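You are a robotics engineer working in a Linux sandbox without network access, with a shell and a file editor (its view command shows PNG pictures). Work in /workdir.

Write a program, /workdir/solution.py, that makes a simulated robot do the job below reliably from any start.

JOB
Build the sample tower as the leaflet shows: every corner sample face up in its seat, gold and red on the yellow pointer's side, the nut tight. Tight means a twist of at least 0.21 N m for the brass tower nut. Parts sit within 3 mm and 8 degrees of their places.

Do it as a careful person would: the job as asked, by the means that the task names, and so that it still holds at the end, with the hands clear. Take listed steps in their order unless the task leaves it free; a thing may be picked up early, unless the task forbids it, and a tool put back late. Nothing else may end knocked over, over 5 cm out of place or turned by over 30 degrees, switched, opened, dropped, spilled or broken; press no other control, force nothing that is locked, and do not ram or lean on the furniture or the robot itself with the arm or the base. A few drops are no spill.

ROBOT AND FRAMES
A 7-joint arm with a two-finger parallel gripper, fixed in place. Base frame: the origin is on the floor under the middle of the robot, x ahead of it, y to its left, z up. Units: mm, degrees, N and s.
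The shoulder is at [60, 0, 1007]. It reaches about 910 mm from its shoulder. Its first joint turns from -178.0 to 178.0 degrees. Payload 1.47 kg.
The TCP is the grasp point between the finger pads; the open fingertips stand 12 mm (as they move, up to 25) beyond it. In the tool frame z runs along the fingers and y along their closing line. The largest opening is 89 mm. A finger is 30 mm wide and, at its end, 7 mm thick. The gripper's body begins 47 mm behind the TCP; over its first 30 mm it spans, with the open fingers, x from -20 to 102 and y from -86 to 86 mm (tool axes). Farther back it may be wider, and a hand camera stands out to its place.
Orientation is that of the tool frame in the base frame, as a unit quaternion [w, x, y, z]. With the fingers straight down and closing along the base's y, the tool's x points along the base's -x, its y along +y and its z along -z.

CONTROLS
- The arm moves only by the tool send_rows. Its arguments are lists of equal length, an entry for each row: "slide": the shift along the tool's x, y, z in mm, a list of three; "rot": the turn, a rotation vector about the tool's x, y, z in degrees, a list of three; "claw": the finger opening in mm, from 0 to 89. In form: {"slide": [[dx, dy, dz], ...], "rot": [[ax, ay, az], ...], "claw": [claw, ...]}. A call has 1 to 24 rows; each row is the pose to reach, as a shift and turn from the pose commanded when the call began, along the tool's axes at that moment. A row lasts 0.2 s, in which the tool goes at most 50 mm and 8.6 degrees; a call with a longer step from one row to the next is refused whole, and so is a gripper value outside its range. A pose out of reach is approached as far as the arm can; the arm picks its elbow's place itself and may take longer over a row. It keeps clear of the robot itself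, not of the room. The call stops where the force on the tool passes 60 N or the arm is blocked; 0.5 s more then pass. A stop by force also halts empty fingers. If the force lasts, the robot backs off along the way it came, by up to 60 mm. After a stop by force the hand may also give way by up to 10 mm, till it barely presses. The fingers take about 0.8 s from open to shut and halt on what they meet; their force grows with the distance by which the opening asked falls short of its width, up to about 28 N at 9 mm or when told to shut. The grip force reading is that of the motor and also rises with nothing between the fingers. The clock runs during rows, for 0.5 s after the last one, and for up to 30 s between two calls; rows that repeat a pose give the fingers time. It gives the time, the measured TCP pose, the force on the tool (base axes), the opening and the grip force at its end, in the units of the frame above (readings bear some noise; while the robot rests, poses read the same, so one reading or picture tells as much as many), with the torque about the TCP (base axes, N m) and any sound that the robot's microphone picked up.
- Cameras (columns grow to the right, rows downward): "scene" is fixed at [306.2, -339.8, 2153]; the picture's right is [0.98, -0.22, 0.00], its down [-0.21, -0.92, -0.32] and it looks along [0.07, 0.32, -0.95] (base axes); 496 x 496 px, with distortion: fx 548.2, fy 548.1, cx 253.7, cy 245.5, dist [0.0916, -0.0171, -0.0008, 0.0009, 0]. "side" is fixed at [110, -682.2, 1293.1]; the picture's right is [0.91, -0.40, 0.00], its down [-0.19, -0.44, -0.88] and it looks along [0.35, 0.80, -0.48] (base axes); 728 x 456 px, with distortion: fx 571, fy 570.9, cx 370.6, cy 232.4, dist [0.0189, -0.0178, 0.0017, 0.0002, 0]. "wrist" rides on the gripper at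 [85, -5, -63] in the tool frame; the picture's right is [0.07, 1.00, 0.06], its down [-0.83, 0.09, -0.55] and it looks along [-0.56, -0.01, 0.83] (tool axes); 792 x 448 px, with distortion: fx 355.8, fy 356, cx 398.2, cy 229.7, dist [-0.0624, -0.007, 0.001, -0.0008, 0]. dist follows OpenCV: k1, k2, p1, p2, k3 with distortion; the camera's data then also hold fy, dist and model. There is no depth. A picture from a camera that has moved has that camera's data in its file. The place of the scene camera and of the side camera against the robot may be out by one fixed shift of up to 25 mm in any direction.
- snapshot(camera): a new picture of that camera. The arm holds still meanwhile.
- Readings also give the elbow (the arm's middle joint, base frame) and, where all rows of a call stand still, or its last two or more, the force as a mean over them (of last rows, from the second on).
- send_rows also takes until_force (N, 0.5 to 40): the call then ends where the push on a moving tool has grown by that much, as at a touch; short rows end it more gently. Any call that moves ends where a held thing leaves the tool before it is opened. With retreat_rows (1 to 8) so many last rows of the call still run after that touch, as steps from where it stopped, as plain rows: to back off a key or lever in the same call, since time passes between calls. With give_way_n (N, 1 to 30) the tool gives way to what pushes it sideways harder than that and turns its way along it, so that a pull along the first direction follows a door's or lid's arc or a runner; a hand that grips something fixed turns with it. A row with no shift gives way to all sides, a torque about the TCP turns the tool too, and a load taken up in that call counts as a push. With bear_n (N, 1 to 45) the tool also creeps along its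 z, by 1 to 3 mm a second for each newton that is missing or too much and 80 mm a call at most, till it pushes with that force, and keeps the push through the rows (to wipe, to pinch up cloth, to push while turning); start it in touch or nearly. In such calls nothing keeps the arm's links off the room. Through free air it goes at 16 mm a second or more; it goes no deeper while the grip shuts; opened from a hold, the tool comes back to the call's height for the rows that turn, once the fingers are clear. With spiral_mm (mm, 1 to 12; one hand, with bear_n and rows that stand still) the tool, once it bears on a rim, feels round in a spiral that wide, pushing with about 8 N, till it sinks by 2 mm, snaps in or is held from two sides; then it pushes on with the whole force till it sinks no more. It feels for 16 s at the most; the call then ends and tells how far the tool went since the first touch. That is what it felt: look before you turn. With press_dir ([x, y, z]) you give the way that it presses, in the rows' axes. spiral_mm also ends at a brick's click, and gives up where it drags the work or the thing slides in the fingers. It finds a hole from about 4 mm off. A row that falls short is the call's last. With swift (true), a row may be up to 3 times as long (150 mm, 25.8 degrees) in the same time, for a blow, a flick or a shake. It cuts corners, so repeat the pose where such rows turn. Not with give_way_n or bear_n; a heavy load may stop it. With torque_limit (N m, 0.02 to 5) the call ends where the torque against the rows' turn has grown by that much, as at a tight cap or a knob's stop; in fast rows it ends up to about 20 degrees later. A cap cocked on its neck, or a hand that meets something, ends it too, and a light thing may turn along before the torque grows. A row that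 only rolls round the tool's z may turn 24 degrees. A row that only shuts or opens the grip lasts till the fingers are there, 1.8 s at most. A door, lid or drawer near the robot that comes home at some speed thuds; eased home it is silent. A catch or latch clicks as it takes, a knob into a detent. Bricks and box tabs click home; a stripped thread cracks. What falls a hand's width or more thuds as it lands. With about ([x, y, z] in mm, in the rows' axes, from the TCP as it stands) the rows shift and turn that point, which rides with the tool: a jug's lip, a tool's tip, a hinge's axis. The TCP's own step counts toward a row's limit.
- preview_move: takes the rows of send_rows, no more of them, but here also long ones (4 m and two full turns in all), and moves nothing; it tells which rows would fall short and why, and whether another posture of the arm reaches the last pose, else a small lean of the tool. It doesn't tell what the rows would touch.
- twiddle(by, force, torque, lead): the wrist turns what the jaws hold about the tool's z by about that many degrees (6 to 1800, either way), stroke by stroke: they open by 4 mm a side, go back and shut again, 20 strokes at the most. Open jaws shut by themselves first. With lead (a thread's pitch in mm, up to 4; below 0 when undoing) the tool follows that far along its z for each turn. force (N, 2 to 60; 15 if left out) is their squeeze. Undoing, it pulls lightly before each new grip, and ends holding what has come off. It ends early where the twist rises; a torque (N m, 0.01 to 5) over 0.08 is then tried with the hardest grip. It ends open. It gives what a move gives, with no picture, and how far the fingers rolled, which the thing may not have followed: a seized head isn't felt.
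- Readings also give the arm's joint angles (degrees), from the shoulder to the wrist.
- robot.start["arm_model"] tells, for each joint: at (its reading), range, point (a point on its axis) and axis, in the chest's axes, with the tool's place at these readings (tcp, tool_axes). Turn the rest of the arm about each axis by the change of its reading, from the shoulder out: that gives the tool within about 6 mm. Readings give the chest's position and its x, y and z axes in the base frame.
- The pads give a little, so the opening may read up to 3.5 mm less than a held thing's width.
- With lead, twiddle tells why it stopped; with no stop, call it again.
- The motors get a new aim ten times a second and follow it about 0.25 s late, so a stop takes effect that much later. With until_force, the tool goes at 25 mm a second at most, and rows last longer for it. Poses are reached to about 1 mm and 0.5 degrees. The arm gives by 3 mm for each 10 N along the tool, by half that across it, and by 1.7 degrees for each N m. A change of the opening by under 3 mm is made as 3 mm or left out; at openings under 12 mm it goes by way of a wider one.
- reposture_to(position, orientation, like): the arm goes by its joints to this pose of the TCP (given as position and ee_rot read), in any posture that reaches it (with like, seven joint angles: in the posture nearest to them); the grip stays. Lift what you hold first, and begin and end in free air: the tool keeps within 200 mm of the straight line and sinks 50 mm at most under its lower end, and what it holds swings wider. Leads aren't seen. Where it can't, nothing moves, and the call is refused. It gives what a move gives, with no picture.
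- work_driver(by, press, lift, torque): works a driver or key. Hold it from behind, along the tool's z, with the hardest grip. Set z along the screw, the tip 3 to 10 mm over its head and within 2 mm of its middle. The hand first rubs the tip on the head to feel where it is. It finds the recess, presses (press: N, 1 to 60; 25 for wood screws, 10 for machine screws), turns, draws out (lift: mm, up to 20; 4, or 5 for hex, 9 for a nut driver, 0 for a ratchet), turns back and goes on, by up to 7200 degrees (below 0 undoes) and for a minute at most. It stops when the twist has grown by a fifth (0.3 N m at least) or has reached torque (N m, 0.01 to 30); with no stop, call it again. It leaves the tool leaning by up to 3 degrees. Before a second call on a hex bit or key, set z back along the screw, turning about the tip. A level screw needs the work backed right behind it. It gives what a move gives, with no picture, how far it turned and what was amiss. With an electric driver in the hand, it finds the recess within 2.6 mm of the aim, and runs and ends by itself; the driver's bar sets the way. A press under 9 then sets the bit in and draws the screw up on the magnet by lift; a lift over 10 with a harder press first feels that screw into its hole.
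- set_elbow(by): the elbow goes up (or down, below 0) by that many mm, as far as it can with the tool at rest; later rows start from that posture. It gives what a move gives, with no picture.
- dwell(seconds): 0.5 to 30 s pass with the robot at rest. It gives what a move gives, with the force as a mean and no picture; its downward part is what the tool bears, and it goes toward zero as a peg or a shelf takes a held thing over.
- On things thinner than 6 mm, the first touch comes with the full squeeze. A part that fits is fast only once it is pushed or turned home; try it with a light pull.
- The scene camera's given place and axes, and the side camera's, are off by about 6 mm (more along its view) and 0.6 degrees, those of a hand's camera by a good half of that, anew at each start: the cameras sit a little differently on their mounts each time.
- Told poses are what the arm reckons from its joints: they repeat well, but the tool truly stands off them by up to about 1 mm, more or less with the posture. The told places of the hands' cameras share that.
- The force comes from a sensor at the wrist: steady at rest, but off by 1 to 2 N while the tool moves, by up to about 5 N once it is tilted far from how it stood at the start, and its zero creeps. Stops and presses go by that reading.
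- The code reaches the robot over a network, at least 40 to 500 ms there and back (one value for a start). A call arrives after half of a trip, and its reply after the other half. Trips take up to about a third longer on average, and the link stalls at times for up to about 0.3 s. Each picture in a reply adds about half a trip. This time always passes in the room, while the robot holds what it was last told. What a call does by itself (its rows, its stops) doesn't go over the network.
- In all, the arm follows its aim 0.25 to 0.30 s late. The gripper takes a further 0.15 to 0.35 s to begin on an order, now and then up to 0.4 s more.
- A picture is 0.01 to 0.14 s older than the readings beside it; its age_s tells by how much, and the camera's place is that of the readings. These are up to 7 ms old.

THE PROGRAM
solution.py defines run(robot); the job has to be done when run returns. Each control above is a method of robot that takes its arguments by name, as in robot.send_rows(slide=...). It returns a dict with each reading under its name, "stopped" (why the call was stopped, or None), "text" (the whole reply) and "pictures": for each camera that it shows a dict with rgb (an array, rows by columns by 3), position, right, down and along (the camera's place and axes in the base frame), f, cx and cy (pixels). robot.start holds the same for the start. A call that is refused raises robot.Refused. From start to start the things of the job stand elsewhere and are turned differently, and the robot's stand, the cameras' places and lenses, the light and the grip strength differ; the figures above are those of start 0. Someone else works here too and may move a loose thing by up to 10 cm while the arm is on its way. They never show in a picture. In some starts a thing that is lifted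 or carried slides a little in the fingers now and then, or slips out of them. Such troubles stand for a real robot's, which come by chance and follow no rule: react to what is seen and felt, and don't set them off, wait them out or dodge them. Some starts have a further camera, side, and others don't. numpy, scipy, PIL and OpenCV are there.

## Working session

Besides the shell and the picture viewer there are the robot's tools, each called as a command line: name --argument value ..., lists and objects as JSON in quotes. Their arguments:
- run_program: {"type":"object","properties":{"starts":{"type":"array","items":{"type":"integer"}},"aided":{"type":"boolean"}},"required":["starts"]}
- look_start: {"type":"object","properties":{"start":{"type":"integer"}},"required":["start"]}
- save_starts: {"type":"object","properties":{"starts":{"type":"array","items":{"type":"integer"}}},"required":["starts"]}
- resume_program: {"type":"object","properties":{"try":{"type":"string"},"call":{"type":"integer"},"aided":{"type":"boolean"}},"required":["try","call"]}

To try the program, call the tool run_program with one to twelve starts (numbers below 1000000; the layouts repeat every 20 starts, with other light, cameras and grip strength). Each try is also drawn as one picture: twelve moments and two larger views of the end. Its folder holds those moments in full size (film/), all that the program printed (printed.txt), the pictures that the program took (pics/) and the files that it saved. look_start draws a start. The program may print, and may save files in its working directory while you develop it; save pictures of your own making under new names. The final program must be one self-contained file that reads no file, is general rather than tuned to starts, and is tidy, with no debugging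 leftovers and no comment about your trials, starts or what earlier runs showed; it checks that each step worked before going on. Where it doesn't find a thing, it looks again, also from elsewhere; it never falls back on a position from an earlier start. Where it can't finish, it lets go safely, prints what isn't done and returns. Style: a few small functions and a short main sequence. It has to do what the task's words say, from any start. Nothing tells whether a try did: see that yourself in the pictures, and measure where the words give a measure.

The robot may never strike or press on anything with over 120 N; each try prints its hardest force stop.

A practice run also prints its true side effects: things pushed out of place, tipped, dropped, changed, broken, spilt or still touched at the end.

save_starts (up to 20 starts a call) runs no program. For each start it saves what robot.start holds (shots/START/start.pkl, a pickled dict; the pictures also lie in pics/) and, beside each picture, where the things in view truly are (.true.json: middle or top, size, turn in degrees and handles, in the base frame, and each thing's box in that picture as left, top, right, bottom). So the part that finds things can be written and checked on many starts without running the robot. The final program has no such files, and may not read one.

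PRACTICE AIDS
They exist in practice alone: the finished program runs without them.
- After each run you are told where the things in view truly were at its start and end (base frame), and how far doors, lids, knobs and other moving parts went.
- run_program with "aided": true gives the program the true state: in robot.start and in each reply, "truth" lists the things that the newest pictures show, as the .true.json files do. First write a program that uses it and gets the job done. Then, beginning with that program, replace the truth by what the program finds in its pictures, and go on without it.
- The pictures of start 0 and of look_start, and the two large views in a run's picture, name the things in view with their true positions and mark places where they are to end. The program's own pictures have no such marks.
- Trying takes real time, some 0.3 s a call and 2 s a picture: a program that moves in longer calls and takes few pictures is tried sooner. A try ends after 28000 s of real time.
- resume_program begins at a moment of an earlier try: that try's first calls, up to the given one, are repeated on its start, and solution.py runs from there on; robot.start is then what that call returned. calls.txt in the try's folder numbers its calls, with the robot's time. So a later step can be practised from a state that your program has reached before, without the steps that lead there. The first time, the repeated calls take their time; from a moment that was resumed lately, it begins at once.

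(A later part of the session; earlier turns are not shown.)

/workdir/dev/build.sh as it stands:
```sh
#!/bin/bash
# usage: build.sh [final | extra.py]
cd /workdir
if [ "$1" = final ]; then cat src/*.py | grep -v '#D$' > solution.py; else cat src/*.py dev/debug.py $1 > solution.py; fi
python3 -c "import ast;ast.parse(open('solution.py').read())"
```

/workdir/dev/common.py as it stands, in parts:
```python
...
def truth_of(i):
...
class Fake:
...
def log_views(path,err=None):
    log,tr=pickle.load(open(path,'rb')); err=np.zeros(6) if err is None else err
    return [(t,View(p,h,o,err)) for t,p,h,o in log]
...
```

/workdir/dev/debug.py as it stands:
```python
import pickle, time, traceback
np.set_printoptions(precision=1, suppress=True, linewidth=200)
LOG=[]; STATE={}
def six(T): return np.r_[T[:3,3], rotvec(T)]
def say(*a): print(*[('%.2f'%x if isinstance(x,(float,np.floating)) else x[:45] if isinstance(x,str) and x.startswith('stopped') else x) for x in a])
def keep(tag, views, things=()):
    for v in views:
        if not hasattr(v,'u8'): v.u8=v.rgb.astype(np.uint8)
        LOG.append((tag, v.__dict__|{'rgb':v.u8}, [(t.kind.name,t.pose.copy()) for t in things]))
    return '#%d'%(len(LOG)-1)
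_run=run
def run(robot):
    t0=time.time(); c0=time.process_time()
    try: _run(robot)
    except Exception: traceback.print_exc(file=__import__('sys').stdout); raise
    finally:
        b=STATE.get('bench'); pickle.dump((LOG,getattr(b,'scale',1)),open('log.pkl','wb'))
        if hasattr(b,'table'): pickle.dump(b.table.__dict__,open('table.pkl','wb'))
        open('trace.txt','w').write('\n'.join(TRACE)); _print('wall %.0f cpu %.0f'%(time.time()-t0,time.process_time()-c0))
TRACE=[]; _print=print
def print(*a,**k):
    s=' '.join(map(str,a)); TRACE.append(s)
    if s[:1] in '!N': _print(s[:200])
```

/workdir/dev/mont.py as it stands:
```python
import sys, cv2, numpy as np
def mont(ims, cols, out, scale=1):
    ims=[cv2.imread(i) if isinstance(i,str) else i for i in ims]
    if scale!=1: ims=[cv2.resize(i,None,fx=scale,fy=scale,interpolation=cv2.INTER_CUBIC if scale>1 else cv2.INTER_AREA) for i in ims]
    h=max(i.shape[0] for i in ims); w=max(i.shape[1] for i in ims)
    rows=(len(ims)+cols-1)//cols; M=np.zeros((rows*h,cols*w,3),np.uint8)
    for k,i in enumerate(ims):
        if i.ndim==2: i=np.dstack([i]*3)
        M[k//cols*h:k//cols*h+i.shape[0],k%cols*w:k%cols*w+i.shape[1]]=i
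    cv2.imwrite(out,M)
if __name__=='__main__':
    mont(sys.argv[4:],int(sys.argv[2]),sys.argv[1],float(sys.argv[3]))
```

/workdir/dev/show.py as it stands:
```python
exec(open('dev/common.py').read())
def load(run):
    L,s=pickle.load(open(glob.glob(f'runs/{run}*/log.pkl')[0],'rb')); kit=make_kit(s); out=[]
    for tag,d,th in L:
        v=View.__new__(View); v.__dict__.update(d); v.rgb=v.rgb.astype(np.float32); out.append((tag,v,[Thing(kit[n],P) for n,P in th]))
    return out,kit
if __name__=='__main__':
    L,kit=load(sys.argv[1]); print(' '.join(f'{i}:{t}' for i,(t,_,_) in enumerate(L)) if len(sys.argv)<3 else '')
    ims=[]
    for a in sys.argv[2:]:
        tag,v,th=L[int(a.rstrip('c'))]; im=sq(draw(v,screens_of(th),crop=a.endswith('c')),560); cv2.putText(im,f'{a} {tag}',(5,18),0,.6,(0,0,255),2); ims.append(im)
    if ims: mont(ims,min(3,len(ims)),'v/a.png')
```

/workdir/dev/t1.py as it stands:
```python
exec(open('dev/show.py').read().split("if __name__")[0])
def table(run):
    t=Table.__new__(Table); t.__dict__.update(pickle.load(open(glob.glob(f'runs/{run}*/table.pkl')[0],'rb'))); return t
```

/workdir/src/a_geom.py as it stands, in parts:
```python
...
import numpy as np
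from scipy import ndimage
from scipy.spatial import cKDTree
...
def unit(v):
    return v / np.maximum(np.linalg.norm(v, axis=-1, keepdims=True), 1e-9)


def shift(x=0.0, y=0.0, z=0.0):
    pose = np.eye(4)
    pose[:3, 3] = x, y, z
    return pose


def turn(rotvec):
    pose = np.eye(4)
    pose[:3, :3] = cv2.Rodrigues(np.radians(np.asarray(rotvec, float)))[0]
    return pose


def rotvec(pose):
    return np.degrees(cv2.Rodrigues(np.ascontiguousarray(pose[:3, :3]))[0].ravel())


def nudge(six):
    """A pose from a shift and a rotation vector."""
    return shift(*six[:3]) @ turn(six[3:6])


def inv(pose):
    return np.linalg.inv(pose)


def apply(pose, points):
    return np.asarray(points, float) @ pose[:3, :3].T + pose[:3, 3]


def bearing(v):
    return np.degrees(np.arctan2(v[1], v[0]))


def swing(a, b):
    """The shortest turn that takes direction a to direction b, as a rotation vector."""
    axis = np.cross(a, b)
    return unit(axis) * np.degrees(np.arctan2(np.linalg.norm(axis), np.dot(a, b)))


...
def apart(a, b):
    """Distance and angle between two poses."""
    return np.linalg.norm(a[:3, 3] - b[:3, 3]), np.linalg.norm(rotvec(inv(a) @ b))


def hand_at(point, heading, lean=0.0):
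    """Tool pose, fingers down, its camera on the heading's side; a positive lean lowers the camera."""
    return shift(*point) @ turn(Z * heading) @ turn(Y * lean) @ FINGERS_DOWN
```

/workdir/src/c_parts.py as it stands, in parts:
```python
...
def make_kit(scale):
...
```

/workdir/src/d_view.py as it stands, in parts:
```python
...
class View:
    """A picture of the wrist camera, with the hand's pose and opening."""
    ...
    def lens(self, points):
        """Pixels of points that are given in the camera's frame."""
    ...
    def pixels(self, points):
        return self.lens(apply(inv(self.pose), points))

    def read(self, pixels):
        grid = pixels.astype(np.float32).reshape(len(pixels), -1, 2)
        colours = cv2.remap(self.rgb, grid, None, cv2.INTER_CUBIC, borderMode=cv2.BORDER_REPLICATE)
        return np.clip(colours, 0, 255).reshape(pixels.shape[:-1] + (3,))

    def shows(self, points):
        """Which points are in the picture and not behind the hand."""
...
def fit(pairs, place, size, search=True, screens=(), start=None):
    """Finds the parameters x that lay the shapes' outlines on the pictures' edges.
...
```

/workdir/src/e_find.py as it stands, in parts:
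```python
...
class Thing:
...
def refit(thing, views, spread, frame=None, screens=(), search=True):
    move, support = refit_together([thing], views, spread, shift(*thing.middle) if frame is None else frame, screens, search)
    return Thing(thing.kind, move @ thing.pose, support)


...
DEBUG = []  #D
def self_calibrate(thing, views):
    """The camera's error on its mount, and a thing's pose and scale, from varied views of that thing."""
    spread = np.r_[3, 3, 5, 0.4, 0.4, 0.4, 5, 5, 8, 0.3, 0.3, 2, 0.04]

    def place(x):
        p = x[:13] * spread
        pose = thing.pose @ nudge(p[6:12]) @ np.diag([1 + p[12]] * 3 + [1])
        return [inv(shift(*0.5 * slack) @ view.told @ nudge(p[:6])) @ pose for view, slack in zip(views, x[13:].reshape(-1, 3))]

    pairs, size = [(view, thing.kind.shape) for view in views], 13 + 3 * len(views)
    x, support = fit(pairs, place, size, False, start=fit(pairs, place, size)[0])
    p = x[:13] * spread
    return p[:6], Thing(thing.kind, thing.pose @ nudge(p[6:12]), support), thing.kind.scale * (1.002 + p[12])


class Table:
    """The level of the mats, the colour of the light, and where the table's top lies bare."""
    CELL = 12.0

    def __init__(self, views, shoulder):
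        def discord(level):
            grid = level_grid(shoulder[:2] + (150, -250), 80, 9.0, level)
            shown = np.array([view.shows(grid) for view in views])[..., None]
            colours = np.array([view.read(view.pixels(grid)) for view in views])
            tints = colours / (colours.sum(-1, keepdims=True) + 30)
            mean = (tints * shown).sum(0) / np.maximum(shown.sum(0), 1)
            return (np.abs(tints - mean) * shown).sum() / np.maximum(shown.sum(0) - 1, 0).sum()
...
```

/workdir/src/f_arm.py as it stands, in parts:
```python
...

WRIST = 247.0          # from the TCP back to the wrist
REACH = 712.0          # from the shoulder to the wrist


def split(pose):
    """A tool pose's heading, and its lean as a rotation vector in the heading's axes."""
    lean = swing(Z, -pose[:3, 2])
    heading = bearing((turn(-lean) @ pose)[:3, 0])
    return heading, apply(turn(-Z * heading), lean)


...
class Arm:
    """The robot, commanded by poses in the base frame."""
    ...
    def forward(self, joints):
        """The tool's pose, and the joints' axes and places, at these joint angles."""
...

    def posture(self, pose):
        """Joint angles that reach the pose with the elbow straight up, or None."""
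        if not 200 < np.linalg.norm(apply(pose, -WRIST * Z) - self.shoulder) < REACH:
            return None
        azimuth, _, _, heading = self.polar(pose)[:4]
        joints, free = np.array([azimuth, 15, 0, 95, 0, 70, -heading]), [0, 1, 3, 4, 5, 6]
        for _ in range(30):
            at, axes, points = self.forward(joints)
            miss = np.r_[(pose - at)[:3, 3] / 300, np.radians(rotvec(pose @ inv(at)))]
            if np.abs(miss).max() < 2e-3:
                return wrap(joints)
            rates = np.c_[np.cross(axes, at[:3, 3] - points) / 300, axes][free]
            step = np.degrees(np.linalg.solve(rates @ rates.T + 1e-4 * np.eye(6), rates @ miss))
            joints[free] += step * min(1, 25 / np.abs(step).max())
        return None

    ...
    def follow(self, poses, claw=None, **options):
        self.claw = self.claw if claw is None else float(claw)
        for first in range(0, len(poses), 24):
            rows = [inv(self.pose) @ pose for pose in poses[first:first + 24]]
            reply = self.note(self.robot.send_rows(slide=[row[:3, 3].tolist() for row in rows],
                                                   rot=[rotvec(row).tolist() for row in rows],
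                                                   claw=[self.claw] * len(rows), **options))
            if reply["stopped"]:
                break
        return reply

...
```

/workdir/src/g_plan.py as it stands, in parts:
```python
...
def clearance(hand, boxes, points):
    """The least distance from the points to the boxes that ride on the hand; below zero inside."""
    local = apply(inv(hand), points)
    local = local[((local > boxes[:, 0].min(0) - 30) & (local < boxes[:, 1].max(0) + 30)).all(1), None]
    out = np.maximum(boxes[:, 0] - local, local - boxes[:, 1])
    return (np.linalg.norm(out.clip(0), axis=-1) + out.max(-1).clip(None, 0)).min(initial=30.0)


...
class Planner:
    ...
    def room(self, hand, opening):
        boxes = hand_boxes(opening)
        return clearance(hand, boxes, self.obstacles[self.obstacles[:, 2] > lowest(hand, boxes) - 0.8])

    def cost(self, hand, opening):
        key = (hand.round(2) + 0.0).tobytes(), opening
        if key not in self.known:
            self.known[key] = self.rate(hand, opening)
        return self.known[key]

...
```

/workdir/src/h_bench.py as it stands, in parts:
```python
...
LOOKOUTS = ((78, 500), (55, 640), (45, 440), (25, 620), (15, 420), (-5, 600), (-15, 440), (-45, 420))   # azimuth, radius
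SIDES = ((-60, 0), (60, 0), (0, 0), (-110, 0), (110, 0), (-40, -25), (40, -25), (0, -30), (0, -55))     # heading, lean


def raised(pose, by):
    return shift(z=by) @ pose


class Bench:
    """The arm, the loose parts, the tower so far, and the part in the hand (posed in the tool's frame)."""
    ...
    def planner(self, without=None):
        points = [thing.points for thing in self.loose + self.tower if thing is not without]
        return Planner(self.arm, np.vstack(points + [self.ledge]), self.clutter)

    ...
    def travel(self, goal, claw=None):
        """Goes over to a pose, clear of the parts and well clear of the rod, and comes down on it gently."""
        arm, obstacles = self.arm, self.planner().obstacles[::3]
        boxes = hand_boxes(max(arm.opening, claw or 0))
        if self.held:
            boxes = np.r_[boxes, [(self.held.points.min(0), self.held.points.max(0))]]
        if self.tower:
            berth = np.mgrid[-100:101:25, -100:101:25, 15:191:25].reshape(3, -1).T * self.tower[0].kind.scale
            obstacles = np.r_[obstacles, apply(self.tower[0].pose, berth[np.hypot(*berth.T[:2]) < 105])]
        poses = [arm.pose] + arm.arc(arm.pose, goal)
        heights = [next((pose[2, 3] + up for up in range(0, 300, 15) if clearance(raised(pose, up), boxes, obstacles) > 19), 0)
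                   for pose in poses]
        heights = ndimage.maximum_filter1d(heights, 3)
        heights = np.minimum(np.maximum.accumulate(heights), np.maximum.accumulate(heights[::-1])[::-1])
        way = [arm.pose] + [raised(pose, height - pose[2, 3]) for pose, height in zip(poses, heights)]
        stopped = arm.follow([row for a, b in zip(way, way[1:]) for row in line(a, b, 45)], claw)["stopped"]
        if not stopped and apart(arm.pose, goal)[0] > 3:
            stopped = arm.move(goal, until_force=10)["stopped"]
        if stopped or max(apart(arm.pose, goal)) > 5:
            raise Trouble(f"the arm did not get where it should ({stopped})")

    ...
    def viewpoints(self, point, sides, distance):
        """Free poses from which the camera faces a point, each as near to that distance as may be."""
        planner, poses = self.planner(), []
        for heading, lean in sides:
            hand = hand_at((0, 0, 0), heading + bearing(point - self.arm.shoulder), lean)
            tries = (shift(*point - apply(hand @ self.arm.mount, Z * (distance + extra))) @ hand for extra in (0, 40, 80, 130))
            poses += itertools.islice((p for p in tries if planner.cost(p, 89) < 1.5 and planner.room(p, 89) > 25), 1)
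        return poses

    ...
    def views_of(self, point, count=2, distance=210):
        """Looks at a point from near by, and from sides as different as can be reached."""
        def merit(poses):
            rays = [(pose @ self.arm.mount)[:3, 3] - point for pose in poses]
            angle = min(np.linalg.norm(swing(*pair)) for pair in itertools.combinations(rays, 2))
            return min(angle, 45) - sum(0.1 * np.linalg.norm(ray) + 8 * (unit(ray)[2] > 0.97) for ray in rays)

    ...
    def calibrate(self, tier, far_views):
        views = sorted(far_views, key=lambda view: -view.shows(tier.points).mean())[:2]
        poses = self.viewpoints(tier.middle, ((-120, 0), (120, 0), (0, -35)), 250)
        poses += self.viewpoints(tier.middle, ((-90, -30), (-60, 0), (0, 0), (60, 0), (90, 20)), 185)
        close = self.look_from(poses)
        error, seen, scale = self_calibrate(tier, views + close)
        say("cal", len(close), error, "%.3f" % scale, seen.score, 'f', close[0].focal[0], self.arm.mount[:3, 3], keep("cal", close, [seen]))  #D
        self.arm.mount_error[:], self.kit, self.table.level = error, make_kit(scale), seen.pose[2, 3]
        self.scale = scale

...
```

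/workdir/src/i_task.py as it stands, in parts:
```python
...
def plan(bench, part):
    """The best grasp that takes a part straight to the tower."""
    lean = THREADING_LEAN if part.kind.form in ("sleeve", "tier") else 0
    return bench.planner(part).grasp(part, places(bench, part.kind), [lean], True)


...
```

```bash
cd /workdir; python3 - <<'E'
import re
p='src/e_find.py'; s=open(p).read()
a=s.index('def self_calibrate'); b=s.index('class Table')
s=s[:a]+'''def self_calibrate(thing, views):
    """The camera's error on its mount, and a thing's pose and scale, from varied views of that thing."""
    spread, corners = np.r_[4, 4, 5, 0.4, 0.4, 0.4, 5, 5, 8, 0.3, 0.3, 2, 0.04], thing.kind.blob.corners

    def sighting(view):
        frame = shift(*thing.middle) @ turn(swing(Z, view.pose[:3, 3] - thing.middle))
        return refit(refit(thing, [view], (6, 6, 12, 0.5, 0.5, 2), frame), [view], (2, 2, 6, 1, 1, 1), frame)

    def place(x):
        p = x[:13] * spread
        pose = thing.pose @ nudge(p[6:12]) @ np.diag([1 + p[12]] * 3 + [1])
        return [inv(shift(*0.5 * slack) @ view.told @ nudge(p[:6])) @ pose for view, slack in zip(views, x[13:].reshape(-1, 3))]

    def misfit(x):
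        return np.concatenate([x] + [2 * seen.score ** 2 * (view.lens(apply(pose, corners)) - view.pixels(apply(seen.pose, corners))).ravel()
                                     for view, pose, seen in zip(views, place(x), sightings)])

    sightings, size = [sighting(view) for view in views], 13 + 3 * len(views)
    x = optimize.least_squares(misfit, np.zeros(size), loss="soft_l1", max_nfev=15).x
    for _ in range(2):
        x, support = fit([(view, thing.kind.shape) for view in views], place, size, False, start=x)
    p = x[:13] * spread
    return p[:6], Thing(thing.kind, thing.pose @ nudge(p[6:12]), support), thing.kind.scale * (1.001 + p[12])


'''+s[b:]
open(p,'w').write(s)
p='src/a_geom.py'; s=open(p).read(); s=s.replace('from scipy import ndimage','from scipy import ndimage, optimize'); open(p,'w').write(s)
E
cat dev/t_find.py; cat > dev/t2.py <<'E'
exec(open('/workdir/dev/t1.py').read())
def true_scale(i):
    T={}
    for f in glob.glob(f'/workdir/shots/{i%20}/pics/*.true.json'):
        for t in json.load(open(f))['things']: T[t['name']]=t['size']
    return (sum(T['tower foot'])+T['large tier'][0]+T['medium tier'][0]+T['small tier'][0])/(486+400)
rng=np.random.default_rng(1)
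for run in sys.argv[1:]:
    i=int(run.split('start')[1]); tr,s=truth_of(i)
    if run.startswith('009'):
        L=log_views(f'runs/{run}/log.pkl'); cal=[v for t,v in L if t.startswith('cal')]; far=[v for t,v in L if t.startswith('sur')]
        c=np.mean([apply(v.pose,Z*200) for v in cal],0); n,P,_=min([t for t in tr if 'tier' in t[0]],key=lambda t:np.linalg.norm(t[1][:3,3]-c))
    else:
        L,kit=load(run); cal=[v for t,v,_ in L if t=='cal']; far=[v for t,v,_ in L if t=='survey']; n,P=L[0][2][0].kind.name,L[0][2][0].pose
    for v in cal+far: v.mount_error=np.zeros(6)
    print(run,'%.3f'%true_scale(i),n,P[:3,3],len(cal),len(far),cal[0].focal)
    for k in range(2):
        t0=time.time(); th=Thing(make_kit(1.015)[n],P@nudge(rng.normal(size=6)*[3,3,4,0,0,1]))
        th=refit(th,far,(4,4,6,0,0,2))
        e,seen,scale=self_calibrate(th,[v for v in far if v.shows(th.points).mean()>.7]+cal); print('  ',e,seen.pose[:3,3],'%.3f %.3f %.0fs'%(seen.score,scale,time.time()-t0))
E
python3 dev/t2.py 016_start2 016_start1 009_start{9,44,102,103,114,121}
```

```text
exec(open('dev/common.py').read())
def report(things,i):
    tr,s=truth_of(i); used=set(); out=[]
    for t in things:
        m=[(j,n,P,tl) for j,(n,P,tl) in enumerate(tr) if n==t.kind.name and np.linalg.norm((apply(P,Z*t.kind.height/2)-t.middle)[:2])<8]
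        if m and (m[0][3] or t.kind.alike(m[0][2],t.pose,5,5)):
            used.add(m[0][0])
            if m[0][3] or tilt(t.pose)>1 or t.score<.72: out.append(f'{t.kind.name} {t.score:.2f} t{tilt(t.pose):.0f}/{m[0][3]}')
        else: out.append(f'?{t.kind.name} {t.score:.2f} z{t.pose[2,3]:.0f} t{tilt(t.pose):.0f}')
    print('  ','; '.join(out).replace(' sample','')); return [n for j,(n,P,tl) in enumerate(tr) if j not in used]
if __name__=='__main__':
  ims=[]
  for i in map(int,sys.argv[1:]):
    T=[time.time()]; err=np.zeros(6); LV=log_views(f'runs/009_start{i}/log.pkl',err); V=[v for t,v in LV if t=='survey']; sh=np.array([60,0,1007.])
    tb=Table(V,sh); tops=[TopView(v,tb) for v in V[::-1]]; kit=make_kit(1.015)
    tiers=find_things(tops,[kit[s+' tier'] for s in SIZES]); T.append(time.time()); print(i,[round(float(t.score),2) for t in tiers],len(DEBUG))
    t=[t for t in tiers if t.kind.size=='medium'][0]
    err[:],t,s=self_calibrate(t,[v for g,v in LV if g=='cal']+[v for v in V if v.shows(t.points).mean()>.7][:2]); kit=make_kit(s)
    tiers=[refit(Thing(kit[t.kind.name],t.pose),V,(3,3,4,1,1,2)) for t in tiers]; tb.learn(V,tiers); tops=[TopView(v,tb) for v in V]; T.append(time.time())
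    g=max((top.foot_guess(kit['foot']) for top in tops),key=lambda g:g.score); foot=refit(g,[v for v in V if v.shows(g.points).mean()>.5],(4,4,3,0,0,3)); T.append(time.time())
    known=[foot]+tiers
    th=find_things(tops,[k for k in kit.values() if k.form=='sample'],known); T.append(time.time()); C=list(DEBUG)
    th+=find_things(tops[::-1],[kit[n] for n in('sleeve','sleeve','sleeve','header','nut')],known+th); T.append(time.time()); C+=DEBUG
    cl=tb.clutter(tops,known+th); T.append(time.time())
    print('  ',np.diff(T),len(C),'foot %.2f'%g.score); print('   missing',report(known+th,i), 'false',[(c.kind.name,round(float(c.score),2)) for c in sorted(C,key=lambda c:-c.score) if not any(c.kind is t.kind and coincide(c,t) for t in th)][:5])
    im=np.zeros((520,400,3),np.uint8); px=lambda p:(int((p[0]+50)/2.8),int((900-p[1])/2.8))
    for p in tb.grid[tb.extent]: cv2.circle(im,px(p),3,(50,30,0),-1)
    for p in tb.grid[tb.bare]: cv2.circle(im,px(p),1,(0,90,0),-1)
    for p in cl: cv2.circle(im,px(p),3,(int(p[2]-740)*.8+30,)*3,-1)
    for t in known+th:
        for p in t.points: cv2.circle(im,px(p),0,dict(red=(0,0,255),blue=(255,100,0),gold=(0,200,255),green=(0,255,0),brass=(0,255,255),black=(255,0,255)).get(t.kind.colour,(255,255,255)),-1)
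    ims.append(im)
  mont(ims,3,'v/a.png')
016_start2 1.050 medium tier [476.21 428.76 757.41] 8 8 [220.1 220.8]
   [ 6.41  1.44  6.31 -0.32 -0.06  0.08] [476.1  428.77 757.73] 0.796 1.052 3s
   [ 6.41  1.44  6.31 -0.32 -0.06  0.08] [476.1  428.77 757.73] 0.796 1.052 3s
016_start1 1.043 medium tier [266.55 357.4  746.31] 8 8 [217.5 218. ]
   [-3.8   6.46 -0.58 -0.23  0.29 -0.04] [266.41 357.2  747.24] 0.839 1.043 2s
   [-3.8   6.46 -0.58 -0.23  0.29 -0.04] [266.41 357.21 747.24] 0.838 1.043 2s
009_start9 1.005 medium tier [220.  385.  755.5] 6 8 [235.4 235.5]
   [-2.98  2.4  -0.32 -0.33  0.09 -0.02] [219.9  385.36 755.35] 0.853 1.004 2s
   [-2.98  2.4  -0.32 -0.33  0.09 -0.02] [219.9  385.36 755.35] 0.853 1.004 2s
009_start44 0.972 medium tier [387. 328. 757.] 6 8 [176.5 176.8]
   [2.41 1.18 3.13 0.23 0.31 0.22] [387.42 328.09 757.87] 0.886 0.971 2s
   [2.41 1.2  3.12 0.23 0.31 0.22] [387.42 328.1  757.89] 0.886 0.970 2s
009_start102 1.050 medium tier [476. 428. 757.] 6 8 [194.8 194.7]
   [ 0.3   2.61 -1.22  0.25  0.    0.35] [475.96 428.27 757.09] 0.843 1.051 3s
   [ 0.3   2.61 -1.22  0.25  0.    0.35] [475.96 428.27 757.09] 0.843 1.051 3s
009_start103 0.986 medium tier [471.  270.  753.5] 6 8 [187.6 187.6]
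   [ 0.25  2.06 -2.68 -0.31  0.1  -0.17] [470.3  269.57 753.06] 0.860 0.985 2s
   [ 0.25  2.06 -2.68 -0.31  0.1  -0.17] [470.3  269.57 753.06] 0.860 0.985 2s
009_start114 0.999 medium tier [384.  249.  740.5] 6 8 [176.5 176.7]
   [-2.26  0.99 -0.73  0.35  0.37 -0.08] [383.53 250.43 740.3 ] 0.859 1.000 2s
   [-2.26  0.99 -0.73  0.35  0.37 -0.08] [383.53 250.43 740.3 ] 0.859 1.000 2s
009_start121 1.043 medium tier [267. 357. 747.] 6 8 [227.  226.7]
   [-1.01  1.21  3.84 -0.2   0.14 -0.37] [266.95 356.93 747.46] 0.883 1.043 2s
   [-1.01  1.21  3.84 -0.2   0.14 -0.37] [266.95 356.94 747.46] 0.883 1.043 2s
```

```bash
cd /workdir; python3 - <<'E'
exec(open('dev/common.py').read())
r=Fake(2); r.snapshot=lambda camera: r.start
a=Arm(r); print(a.model['point'],a.model['axis'],a.model['tcp'],a.model['range'],a.shoulder)
for j in ([33,71,40,60,-23,30,148],[61,64,-11,58,50,36,113],[0,60,0,23,0,30,0],[0,60,0,35,0,30,0],[0,60,0,35,60,50,0],[0,0,0,170,0,30,0],[0,-23,0,120,0,82,0]):
    P,ax,pt=a.forward(np.array(j,float)); ray=apply(inv(P),a.shoulder)+WRIST*Z
    print(j,np.linalg.norm(pt[5]-a.shoulder),np.linalg.norm(ray),np.hypot(ray[2],np.hypot(*ray[:2])-76), apply(inv(P),pt[5]), pt[1]-a.shoulder)
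E
```

```text
[[ 60.    0.    0. ]
 [ 60.    0.    0. ]
 [ 79.7 219.9 192.7]
 [124.5 199.7 211.1]
 [405.7  -3.8 264.6]
 [405.7  -3.8 264.6]
 [459.7 -56.9 167.5]] [[ 0.    0.    1.  ]
 [ 1.   -0.09  0.  ]
 [ 0.07  0.75  0.66]
 [ 0.52  0.54 -0.67]
 [ 0.71 -0.7  -0.01]
 [ 0.7   0.71 -0.  ]
 [-0.    0.   -1.  ]] [459.5 -56.8  17.7] [[-175.  175.]
 [-116.  118.]
 [-175.  175.]
 [  -3.  181.]
 [-175.  175.]
 [ -95.  178.]
 [-175.  175.]] [  60.2   -0.2 1007.2]
[33, 71, 40, 60, -23, 30, 148] 615.4115570328227 679.6116379977016 613.7636964021749 [  64.41   40.24 -246.77] [-0. -0.  0.]
[61, 64, -11, 58, 50, 36, 113] 618.8935459472416 678.6780614626233 613.100162682496 [  29.7    69.88 -246.77] [-0.  0.  0.]
[0, 60, 0, 23, 0, 30, 0] 648.8730145983511 702.444541327134 648.5978055195229 [ -75.84   -0.01 -246.77] [ 0. -0.  0.]
[0, 60, 0, 35, 0, 30, 0] 645.2886845780482 703.5794910017826 645.0186329479217 [ -75.84   -0.01 -246.77] [ 0. -0.  0.]
[0, 60, 0, 35, 60, 50, 0] 645.2886845780482 709.2706812881294 642.124577735414 [ -75.84   -0.01 -246.77] [ 0. -0.  0.]
[0, 0, 0, 170, 0, 30, 0] 190.81397201645348 265.74617984473196 190.70291649121415 [ -75.84   -0.01 -246.77] [ 0. -0.  0.]
[0, -23, 0, 120, 0, 82, 0] 431.4288187467584 485.65221451345786 431.49357020449696 [ -75.84   -0.01 -246.77] [ 0. -0.  0.]
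```

```bash
cd /workdir; cat > dev/ed.py <<'E'
def rep(p,*pairs):
    p='/workdir/src/'+p; s=open(p).read()
    for a,b in zip(pairs[::2],pairs[1::2]):
        assert s.count(a)==1,(s.count(a),a); s=s.replace(a,b)
    open(p,'w').write(s)
def block(p,start,end,new):
    p='/workdir/src/'+p; s=open(p).read(); a=s.index(start); b=s.index(end,a+1) if end else len(s)
    open(p,'w').write(s[:a]+new+s[b:])
E
python3 - <<'E'
exec(open('dev/ed.py').read())
rep('f_arm.py','''WRIST = 247.0          # from the TCP back to the wrist
REACH = 712.0          # from the shoulder to the wrist
''','''WRIST = 247.0          # from the TCP back to the wrist
WRIST_OFFSET = 76.0    # from there across to the forearm's end
REACH = 645.0          # from the shoulder to the forearm's end
''',
'''    def posture(self, pose):
        """Joint angles that reach the pose with the elbow straight up, or None."""
        if not 200 < np.linalg.norm(apply(pose, -WRIST * Z) - self.shoulder) < REACH:
''','''    def stretch(self, pose):
        x, y, z = apply(inv(pose), self.shoulder)
        return np.hypot(z + WRIST, np.hypot(x, y) - WRIST_OFFSET)

    def drawn_in(self, pose):
        """The pose, brought nearer at the same height if it is beyond easy reach."""
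        inward = unit((self.shoulder - apply(pose, -WRIST * Z)) * (1, 1, 0))
        return shift(*inward * 1.2 * max(0, self.stretch(pose) - REACH + 10)) @ pose

    def posture(self, pose):
        """Joint angles that reach the pose with the elbow straight up, or None."""
        if not 170 < self.stretch(pose) < REACH:
''',
'''            if reply["stopped"]:
                break
''','''            if reply["stopped"] or max(apart(self.pose, poses[first + len(rows) - 1])) > 4:
                break
''')
rep('h_bench.py','''SIDES = ((-60, 0), (60, 0), (0, 0), (-110, 0), (110, 0), (-40, -25), (40, -25), (0, -30), (0, -55))     # heading, lean
''','''SIDES = ((-60, 0, 0), (60, 0, 0), (0, 0, 0), (-110, 0, 0), (110, 0, 0),                                 # heading, lean, squint
         (0, -55, 0), (0, -40, 20), (0, -40, -20))
''',
'''        heights = [next((pose[2, 3] + up for up in range(0, 300, 15) if clearance(raised(pose, up), boxes, obstacles) > 19), 0)
                   for pose in poses]
''','''        heights = [next((pose[2, 3] + up for up in range(0, 300, 15)
                         if clearance(arm.drawn_in(raised(pose, up)), boxes, obstacles) > 19), 0) for pose in poses]
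''',
'''[raised(pose, height - pose[2, 3]) for pose, height in zip(poses, heights)]''','''[arm.drawn_in(raised(pose, height - pose[2, 3])) for pose, height in zip(poses, heights)]''',
'''        if not stopped and apart(arm.pose, goal)[0] > 3:''','''        if not stopped and max(apart(arm.pose, way[-1])) < 5 and apart(arm.pose, goal)[0] > 3:''',
'''        for heading, lean in sides:
            hand = hand_at((0, 0, 0), heading + bearing(point - self.arm.shoulder), lean)
            tries = (shift(*point - apply(hand @ self.arm.mount, Z * (distance + extra))) @ hand for extra in (0, 40, 80, 130))
''','''        for heading, lean, squint in sides:
            hand = hand_at((0, 0, 0), heading + bearing(point - self.arm.shoulder), lean)
            gaze = hand @ self.arm.mount @ turn(Y * squint)
            tries = (shift(*point - apply(gaze, Z * (distance + extra))) @ hand for extra in (0, 40, 80, 130))
''','8 * (unit(ray)[2] > 0.97)','25 * (unit(ray)[2] > 0.97)',
'''        views = sorted(far_views, key=lambda view: -view.shows(tier.points).mean())[:2]
        poses = self.viewpoints(tier.middle, ((-120, 0), (120, 0), (0, -35)), 250)
        poses += self.viewpoints(tier.middle, ((-90, -30), (-60, 0), (0, 0), (60, 0), (90, 20)), 185)
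''','''        views = [view for view in far_views if view.shows(tier.points).mean() > 0.7]
        poses = self.viewpoints(tier.middle, ((-120, 0, 0), (120, 0, 0), (0, -40, 20)), 250)
        poses += self.viewpoints(tier.middle, ((-90, -30, 0), (-60, 0, 0), (0, 0, -15), (60, 0, 0), (90, 20, 0)), 185)
''')
E
cat > dev/t_plan.py <<'E'
exec(open('dev/common.py').read())
def fake_bench(i):
    r=Fake(i); r.snapshot=lambda camera: r.start
    b=Bench(r); tr,s=truth_of(i); b.kit=make_kit(s); b.scale=s
    b.tower=[Thing(b.kit['foot'],P) for n,P,_ in tr if n=='foot']; b.loose=[Thing(b.kit[n],P,.9) for n,P,_ in tr if n in b.kit and n!='foot']
    return b
if __name__=='__main__':
  for i in range(20):
    b=fake_bench(i); b.look_from=lambda poses:poses; out=[]
    for t in b.tower+b.loose:
        p=t.middle; P=b.views_of(p); rays=[(q@b.arm.mount)[:3,3]-p for q in P]
        ang=np.linalg.norm(swing(*rays)) if len(P)>1 else 0
        if ang<38 or max(np.linalg.norm(rays,axis=1))>260 or unit(np.array(rays))[:,2].max()>.96: out.append(f'{t.kind.name} r{np.linalg.norm((p-b.arm.shoulder)[:2]):.0f} a{ang:.0f} d{np.linalg.norm(rays,axis=1).round()}')
    print(i,out)
E
python3 dev/t_plan.py
```

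```text
0 []
1 []
2 ['sleeve r799 a40 d[340. 340.]', 'large tier r839 a40 d[290. 290.]', 'sleeve r710 a22 d[210. 210.]', 'small tier r756 a40 d[340. 340.]']
3 ['large tier r759 a40 d[340. 340.]']Traceback (most recent call last):
  File "/workdir/dev/t_plan.py", line 13, in <module>
    if ang<38 or max(np.linalg.norm(rays,axis=1))>260 or unit(np.array(rays))[:,2].max()>.96: out.append(f'{t.kind.name} r{np.linalg.norm((p-b.arm.shoulder)[:2]):.0f} a{ang:.0f} d{np.linalg.norm(rays,axis=1).round()}')
                                                                                                                                                                                    ~~~~~~~~~~~~~~^^^^^^^^^^^^^
    return sqrt(add.reduce(s, axis=axis, keepdims=keepdims))
                ~~~~~~~~~~^^^^^^^^^^^^^^^^^^^^^^^^^^^^^^^^^
numpy.exceptions.AxisError: axis 1 is out of bounds for array of dimension 1
```

```bash
cd /workdir; python3 - <<'E'
exec(open('dev/t_plan.py').read().split('if __name')[0])
for i,nm in ((4,None),(2,'large tier')):
  b=fake_bench(i); b.look_from=lambda poses:poses; print(b.arm.mount, b.arm.shoulder)
  for t in b.tower+b.loose:
    p=t.middle
    if not b.views_of(p) or t.kind.name==nm:
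        print(t.kind.name,p,np.linalg.norm((p-b.arm.shoulder)[:2])); pl=b.planner()
        for heading,lean,squint in SIDES+((0,-70,0),(0,-70,20),(0,-55,20),(40,-60,0)):
            hand = hand_at((0, 0, 0), heading + bearing(p - b.arm.shoulder), lean); gaze = hand @ b.arm.mount @ turn(Y * squint)
            for d in (210,290):
                q=shift(*p - apply(gaze, Z * d)) @ hand; print(heading,lean,squint,d,q[:3,3].round(),round(b.arm.stretch(q)),b.arm.posture(q),pl.cost(q,89),pl.room(q,89))
        break
E
```

```text
[[  0.04  -0.9   -0.44  94.07]
 [  1.     0.04   0.03  -0.01]
 [ -0.01  -0.44   0.9  -63.09]
 [  0.     0.     0.     1.  ]] [  60.     0.  1006.9]
large tier [498.  596.  768.1] 739.6350451405071
-60 0 0 210 [497. 602. 893.] 681 None inf 30.0
-60 0 0 290 [533. 600. 965.] 718 None inf 30.0
60 0 0 210 [493. 592. 893.] 672 None inf 30.0
60 0 0 290 [477. 624. 965.] 705 None inf 30.0
0 0 0 210 [493. 598. 893.] 676 None inf 30.0
0 0 0 290 [512. 628. 965.] 727 None inf 30.0
-110 0 0 210 [502. 600. 893.] 682 None inf 30.0
-110 0 0 290 [523. 572. 965.] 691 None inf 30.0
110 0 0 210 [498. 590. 893.] 672 None inf 30.0
110 0 0 290 [463. 598. 965.] 677 None inf 30.0
0 -55 0 210 [432. 516. 839.] 400 [ 54.59  34.45   0.   127.16   1.24 -36.62  -0.48] inf 30.0
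0 -55 0 290 [408. 486. 909.] 352 [ 55.19  18.14   0.   137.67   2.4  -30.82  -1.21] inf 30.0
0 -40 20 210 [388. 577. 848.] 448 [ 54.56  31.3    0.   108.52 -66.06   0.57  66.74] inf 30.0
0 -40 20 290 [354. 579. 920.] 438 [ 60.33  19.76   0.   115.59 -41.26   6.43  46.17] inf 30.0
0 -40 -20 210 [506. 495. 853.] 450 [ 53.63  31.03   0.   109.04  60.12   0.   -60.17] inf 30.0
0 -40 -20 290 [517. 466. 927.] 441 [ 48.02  19.49   0.   115.45  35.02   6.33 -39.2 ] inf 30.0
0 -70 0 210 [424. 504. 810.] 407 [ 54.58  49.5    0.   125.55   0.92 -65.05  -0.09] inf 30.0
0 -70 0 290 [389. 461. 867.] 333 [ 55.13  34.77   0.   141.75   1.47 -66.53  -0.1 ] inf 30.0
0 -70 20 210 [371. 553. 797.] 416 [  62.93   33.31    0.    119.71 -167.33   43.49  173.93] inf 15.321439669642881
0 -70 20 290 [316. 528. 850.] 352 [  67.72   19.46    0.    131.19 -160.03   41.85  169.74] inf 30.0
0 -55 20 210 [378. 562. 825.] 413 [  60.08   31.4     0.    106.85 -157.99   14.07  162.27] inf 30.0
0 -55 20 290 [332. 550. 890.] 371 [  62.17   18.85    0.    115.4  -142.06   11.29  147.5 ] inf 30.0
40 -60 0 210 [500. 487. 830.] 465 [  36.74   36.31    0.    104.05   93.53   46.66 -132.68] 2.853202991117852 1.3900110689265672
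40 -60 0 290 [500. 442. 896.] 437 [  32.29   24.61    0.    111.39   86.27   49.61 -126.79] 0.15658880921422422 30.0
[[  0.04  -0.89  -0.45  94.13]
 [  1.     0.04   0.01   2.39]
 [  0.01  -0.45   0.89 -67.81]
 [  0.     0.     0.     1.  ]] [  60.2   -0.2 1007.2]
large tier [655. 591. 769.] 838.6325059285504
-60 0 0 210 [657. 594. 888.] 777 None inf 30.0
-60 0 0 290 [692. 585. 959.] 810 None inf 30.0
60 0 0 210 [651. 591. 888.] 771 None inf 30.0
60 0 0 290 [641. 626. 959.] 804 None inf 30.0
0 0 0 210 [653. 595. 888.] 775 None inf 30.0
0 0 0 290 [679. 620. 959.] 825 None inf 30.0
-110 0 0 210 [659. 591. 888.] 776 None inf 30.0
-110 0 0 290 [675. 558. 959.] 780 None inf 30.0
110 0 0 210 [652. 588. 888.] 770 None inf 30.0
110 0 0 290 [619. 603. 959.] 773 None inf 30.0
0 -55 0 210 [584. 525. 838.] 504 [ 45.34  47.     0.   101.29   1.1  -23.28  -0.71] inf 30.0
0 -55 0 290 [557. 499. 909.] 459 [ 45.51  32.24   0.   113.26   1.62 -20.5   -1.13] inf 30.0
0 -40 20 210 [548. 591. 848.] 551 [ 49.29  46.9    0.    86.   -21.81   7.73  25.05] inf 30.0
0 -40 20 290 [516. 598. 921.] 539 [ 52.32  37.01   0.    89.94 -20.26  14.12  25.46] 1.1754475612324142 30.0
0 -40 -20 210 [654. 493. 850.] 556 [ 40.68  47.55   0.    84.63  18.68   8.33 -21.67] inf 30.0
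0 -40 -20 290 [661. 463. 924.] 546 [ 37.85  37.99   0.    87.93  17.7   14.95 -22.49] 1.009811319382186 30.0
0 -70 0 210 [573. 515. 811.] 503 [ 45.29  58.04   0.   101.4    0.57 -49.45  -0.22] inf 30.0
0 -70 0 290 [534. 477. 870.] 433 [ 45.42  42.87   0.   119.64   0.7  -52.5   -0.21] inf 30.0
0 -70 20 210 [528. 570. 799.] 514 [  51.7    47.49    0.     92.4  -167.13   30.38  171.21] inf 11.020063941644832
0 -70 20 290 [471. 554. 854.] 450 [  55.12   33.47    0.    107.02 -161.2    31.55  167.37] inf 30.0
0 -55 20 210 [536. 579. 826.] 514 [  47.26   49.27    0.     77.89 -136.67    2.93  138.11] inf 30.0
0 -55 20 290 [490. 573. 891.] 473 [  49.18   35.77    0.     91.55 -122.02    4.22  124.59] inf 30.0
40 -60 0 210 [642. 489. 830.] 564 [  31.11   53.26    0.     76.08   84.87   44.4  -117.12] 15.293202329359683 12.722364386305458
40 -60 0 290 [638. 446. 897.] 536 [  27.46   41.43    0.     85.62   80.83   47.61 -114.52] 0.011337554924738492 17.955837195630878
```

```bash
cd /workdir; python3 - <<'E'
exec(open('dev/ed.py').read())
rep('h_bench.py','(0, -55, 0), (0, -40, 20), (0, -40, -20))','(0, -15, 23), (0, -15, -23), (0, -30, 23), (0, -30, -23))','(0, -40, 20)), 250','(0, -30, 20)), 250')
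E
python3 dev/t_plan.py
cat > dev/t3.py <<'E'
exec(open('dev/t_plan.py').read().split('if __name')[0])
for i in map(int,sys.argv[1:]):
    b=fake_bench(i); out=[]
    for t in b.loose:
        if t.kind.form=='sample': continue
        g=plan(b,t); out.append(f'{t.kind.name[:8]} {g.cost:.1f}')
    print(i,out)
E
python3 dev/t3.py 2 3 4 5 14 15 16 17; dev/build.sh
```

```text
0 []
1 []
2 []
3 []
4 []
5 []
6 []
7 []
8 []
9 []
10 []
11 []
12 []
13 []
14 []
15 []
16 []
17 []
18 []
19 []
2 ['sleeve 0.2', 'large ti inf', 'sleeve 0.5', 'medium t 0.2', 'sleeve 0.2', 'small ti 0.2']
3 ['sleeve 0.2', 'large ti 1.6', 'sleeve 0.2', 'medium t 0.2', 'sleeve 0.2', 'small ti 0.2']
4 ['sleeve 0.2', 'large ti 0.3', 'sleeve 0.2', 'medium t 0.1', 'sleeve 0.2', 'small ti 0.2']
5 ['sleeve 0.2', 'large ti inf', 'sleeve 0.2', 'medium t 0.2', 'sleeve 0.2', 'small ti 0.2']
14 ['sleeve 0.2', 'large ti 0.2', 'sleeve 0.2', 'medium t 0.2', 'sleeve 0.2', 'small ti 0.2']
15 ['sleeve 0.2', 'large ti 0.2', 'sleeve 0.2', 'medium t 0.2', 'sleeve 0.2', 'small ti 2.3']
16 ['sleeve 0.2', 'large ti inf', 'sleeve 0.2', 'medium t 0.2', 'sleeve 0.2', 'small ti 0.2']
17 ['sleeve 0.2', 'large ti 0.2', 'sleeve 0.2', 'medium t 0.2', 'sleeve 0.3', 'small ti 0.8']
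```

```bash
cd /workdir; ls runs/016_start1/pics | head -12; ls runs/016_start1/pics | wc -l; du -sh runs/016_start1/*; head -20 runs/016_start1/calls.txt
```

```text
000_scene.json
000_scene.png
000_side.json
000_side.png
000_wrist.json
000_wrist.png
001_wrist.json
001_wrist.png
005_wrist.json
005_wrist.png
007_wrist.json
007_wrist.png
326
12K	runs/016_start1/calls.txt
2.3M	runs/016_start1/film
1.2M	runs/016_start1/film.png
162M	runs/016_start1/log.pkl
85M	runs/016_start1/pics
4.0K	runs/016_start1/printed.txt
76K	runs/016_start1/solution.py
576K	runs/016_start1/table.pkl
16K	runs/016_start1/trace.txt
1 0.1 s snapshot
2 4.1 s send_rows
3 5.8 s reposture_to
4 5.9 s snapshot
5 9.2 s send_rows
6 9.4 s snapshot
7 12.3 s send_rows
8 12.4 s snapshot
9 14.9 s send_rows
10 16.4 s reposture_to
11 16.5 s snapshot
12 18.8 s send_rows
13 19.0 s snapshot
14 22.1 s send_rows
15 22.2 s snapshot
16 25.0 s send_rows
17 25.1 s snapshot
18 27.3 s send_rows
19 28.8 s reposture_to
20 29.0 s snapshot
```

```bash
cd /workdir; cat > dev/debug.py <<'E'
import pickle, time, traceback
np.set_printoptions(precision=1, suppress=True, linewidth=200)
LOG=[]; STATE={'n':0}; TEXTS=[]
def six(T): return np.r_[T[:3,3], rotvec(T)]
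def say(*a): print(*[('%.2f'%x if isinstance(x,(float,np.floating)) else x[:45] if isinstance(x,str) and x.startswith('stopped') else x) for x in a],'@%d'%STATE['n'])
_vinit=View.__init__
def _vi(self,*a): _vinit(self,*a); self.call=STATE['n']
View.__init__=_vi
def keep(tag, views, things=()):
    for v in views: LOG.append((tag, v.__dict__|{'rgb':None}, [(t.kind.name,t.pose.copy()) for t in things]))
    return '#%d'%(len(LOG)-1)
class Spy:
    def __init__(s,r): s.r=r; s.start=r.start; s.Refused=r.Refused
    def __getattr__(s,name):
        def f(**k):
            r=getattr(s.r,name)(**k); STATE['n']+=1
            if name!='snapshot': TEXTS.append('%d %s %s | %s'%(STATE['n'],name,{a:(len(b) if a=='claw' else b) for a,b in k.items() if a not in('slide','rot','position','orientation','like')},' '.join(r['text'].split())))
            return r
        return f
_run=run
def run(robot):
    t0=time.time(); c0=time.process_time()
    try: _run(Spy(robot))
    except Exception: traceback.print_exc(file=__import__('sys').stdout); raise
    finally:
        b=STATE.get('bench'); pickle.dump((LOG,getattr(b,'scale',1)),open('log.pkl','wb'))
        if hasattr(b,'table'): pickle.dump(b.table.__dict__,open('table.pkl','wb'))
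        open('texts.txt','w').write('\n'.join(TEXTS))
        open('trace.txt','w').write('\n'.join(TRACE)); _print('wall %.0f cpu %.0f'%(time.time()-t0,time.process_time()-c0))
TRACE=[]; _print=print; SHOWN=[0]
def print(*a,**k):
    s=' '.join(map(str,a)); TRACE.append(s)
    if s[:1]=='N' or s[:1]=='!' and not s.startswith(('! slid','! spiral')) and SHOWN[0]<8: _print(s[:130]); SHOWN[0]+=1
E
python3 - <<'E'
s=open('/workdir/dev/show.py').read()
s=s.replace("v.rgb=v.rgb.astype(np.float32);","v.run=run; v.__class__=Lazy if v.rgb is None else View; v.__dict__.pop('rgb') if v.rgb is None else setattr(v,'rgb',v.rgb.astype(np.float32));")
s=s.replace("def load(run):","""import functools
class Lazy(View):
    @functools.cached_property
    def rgb(s): return cv2.imread(glob.glob(f'runs/{s.run}*/pics/{s.call:03d}_wrist.png')[0])[:,:,::-1].astype(np.float32)
def load(run):""").replace("{run}*/","{run}/").replace("{s.run}*/","{s.run}/")
open('/workdir/dev/show.py','w').write(s)
s=open('/workdir/dev/t1.py').read().replace("{run}*/","{run}/"); open('/workdir/dev/t1.py','w').write(s)
E
dev/build.sh
```

```text
(no output)
```

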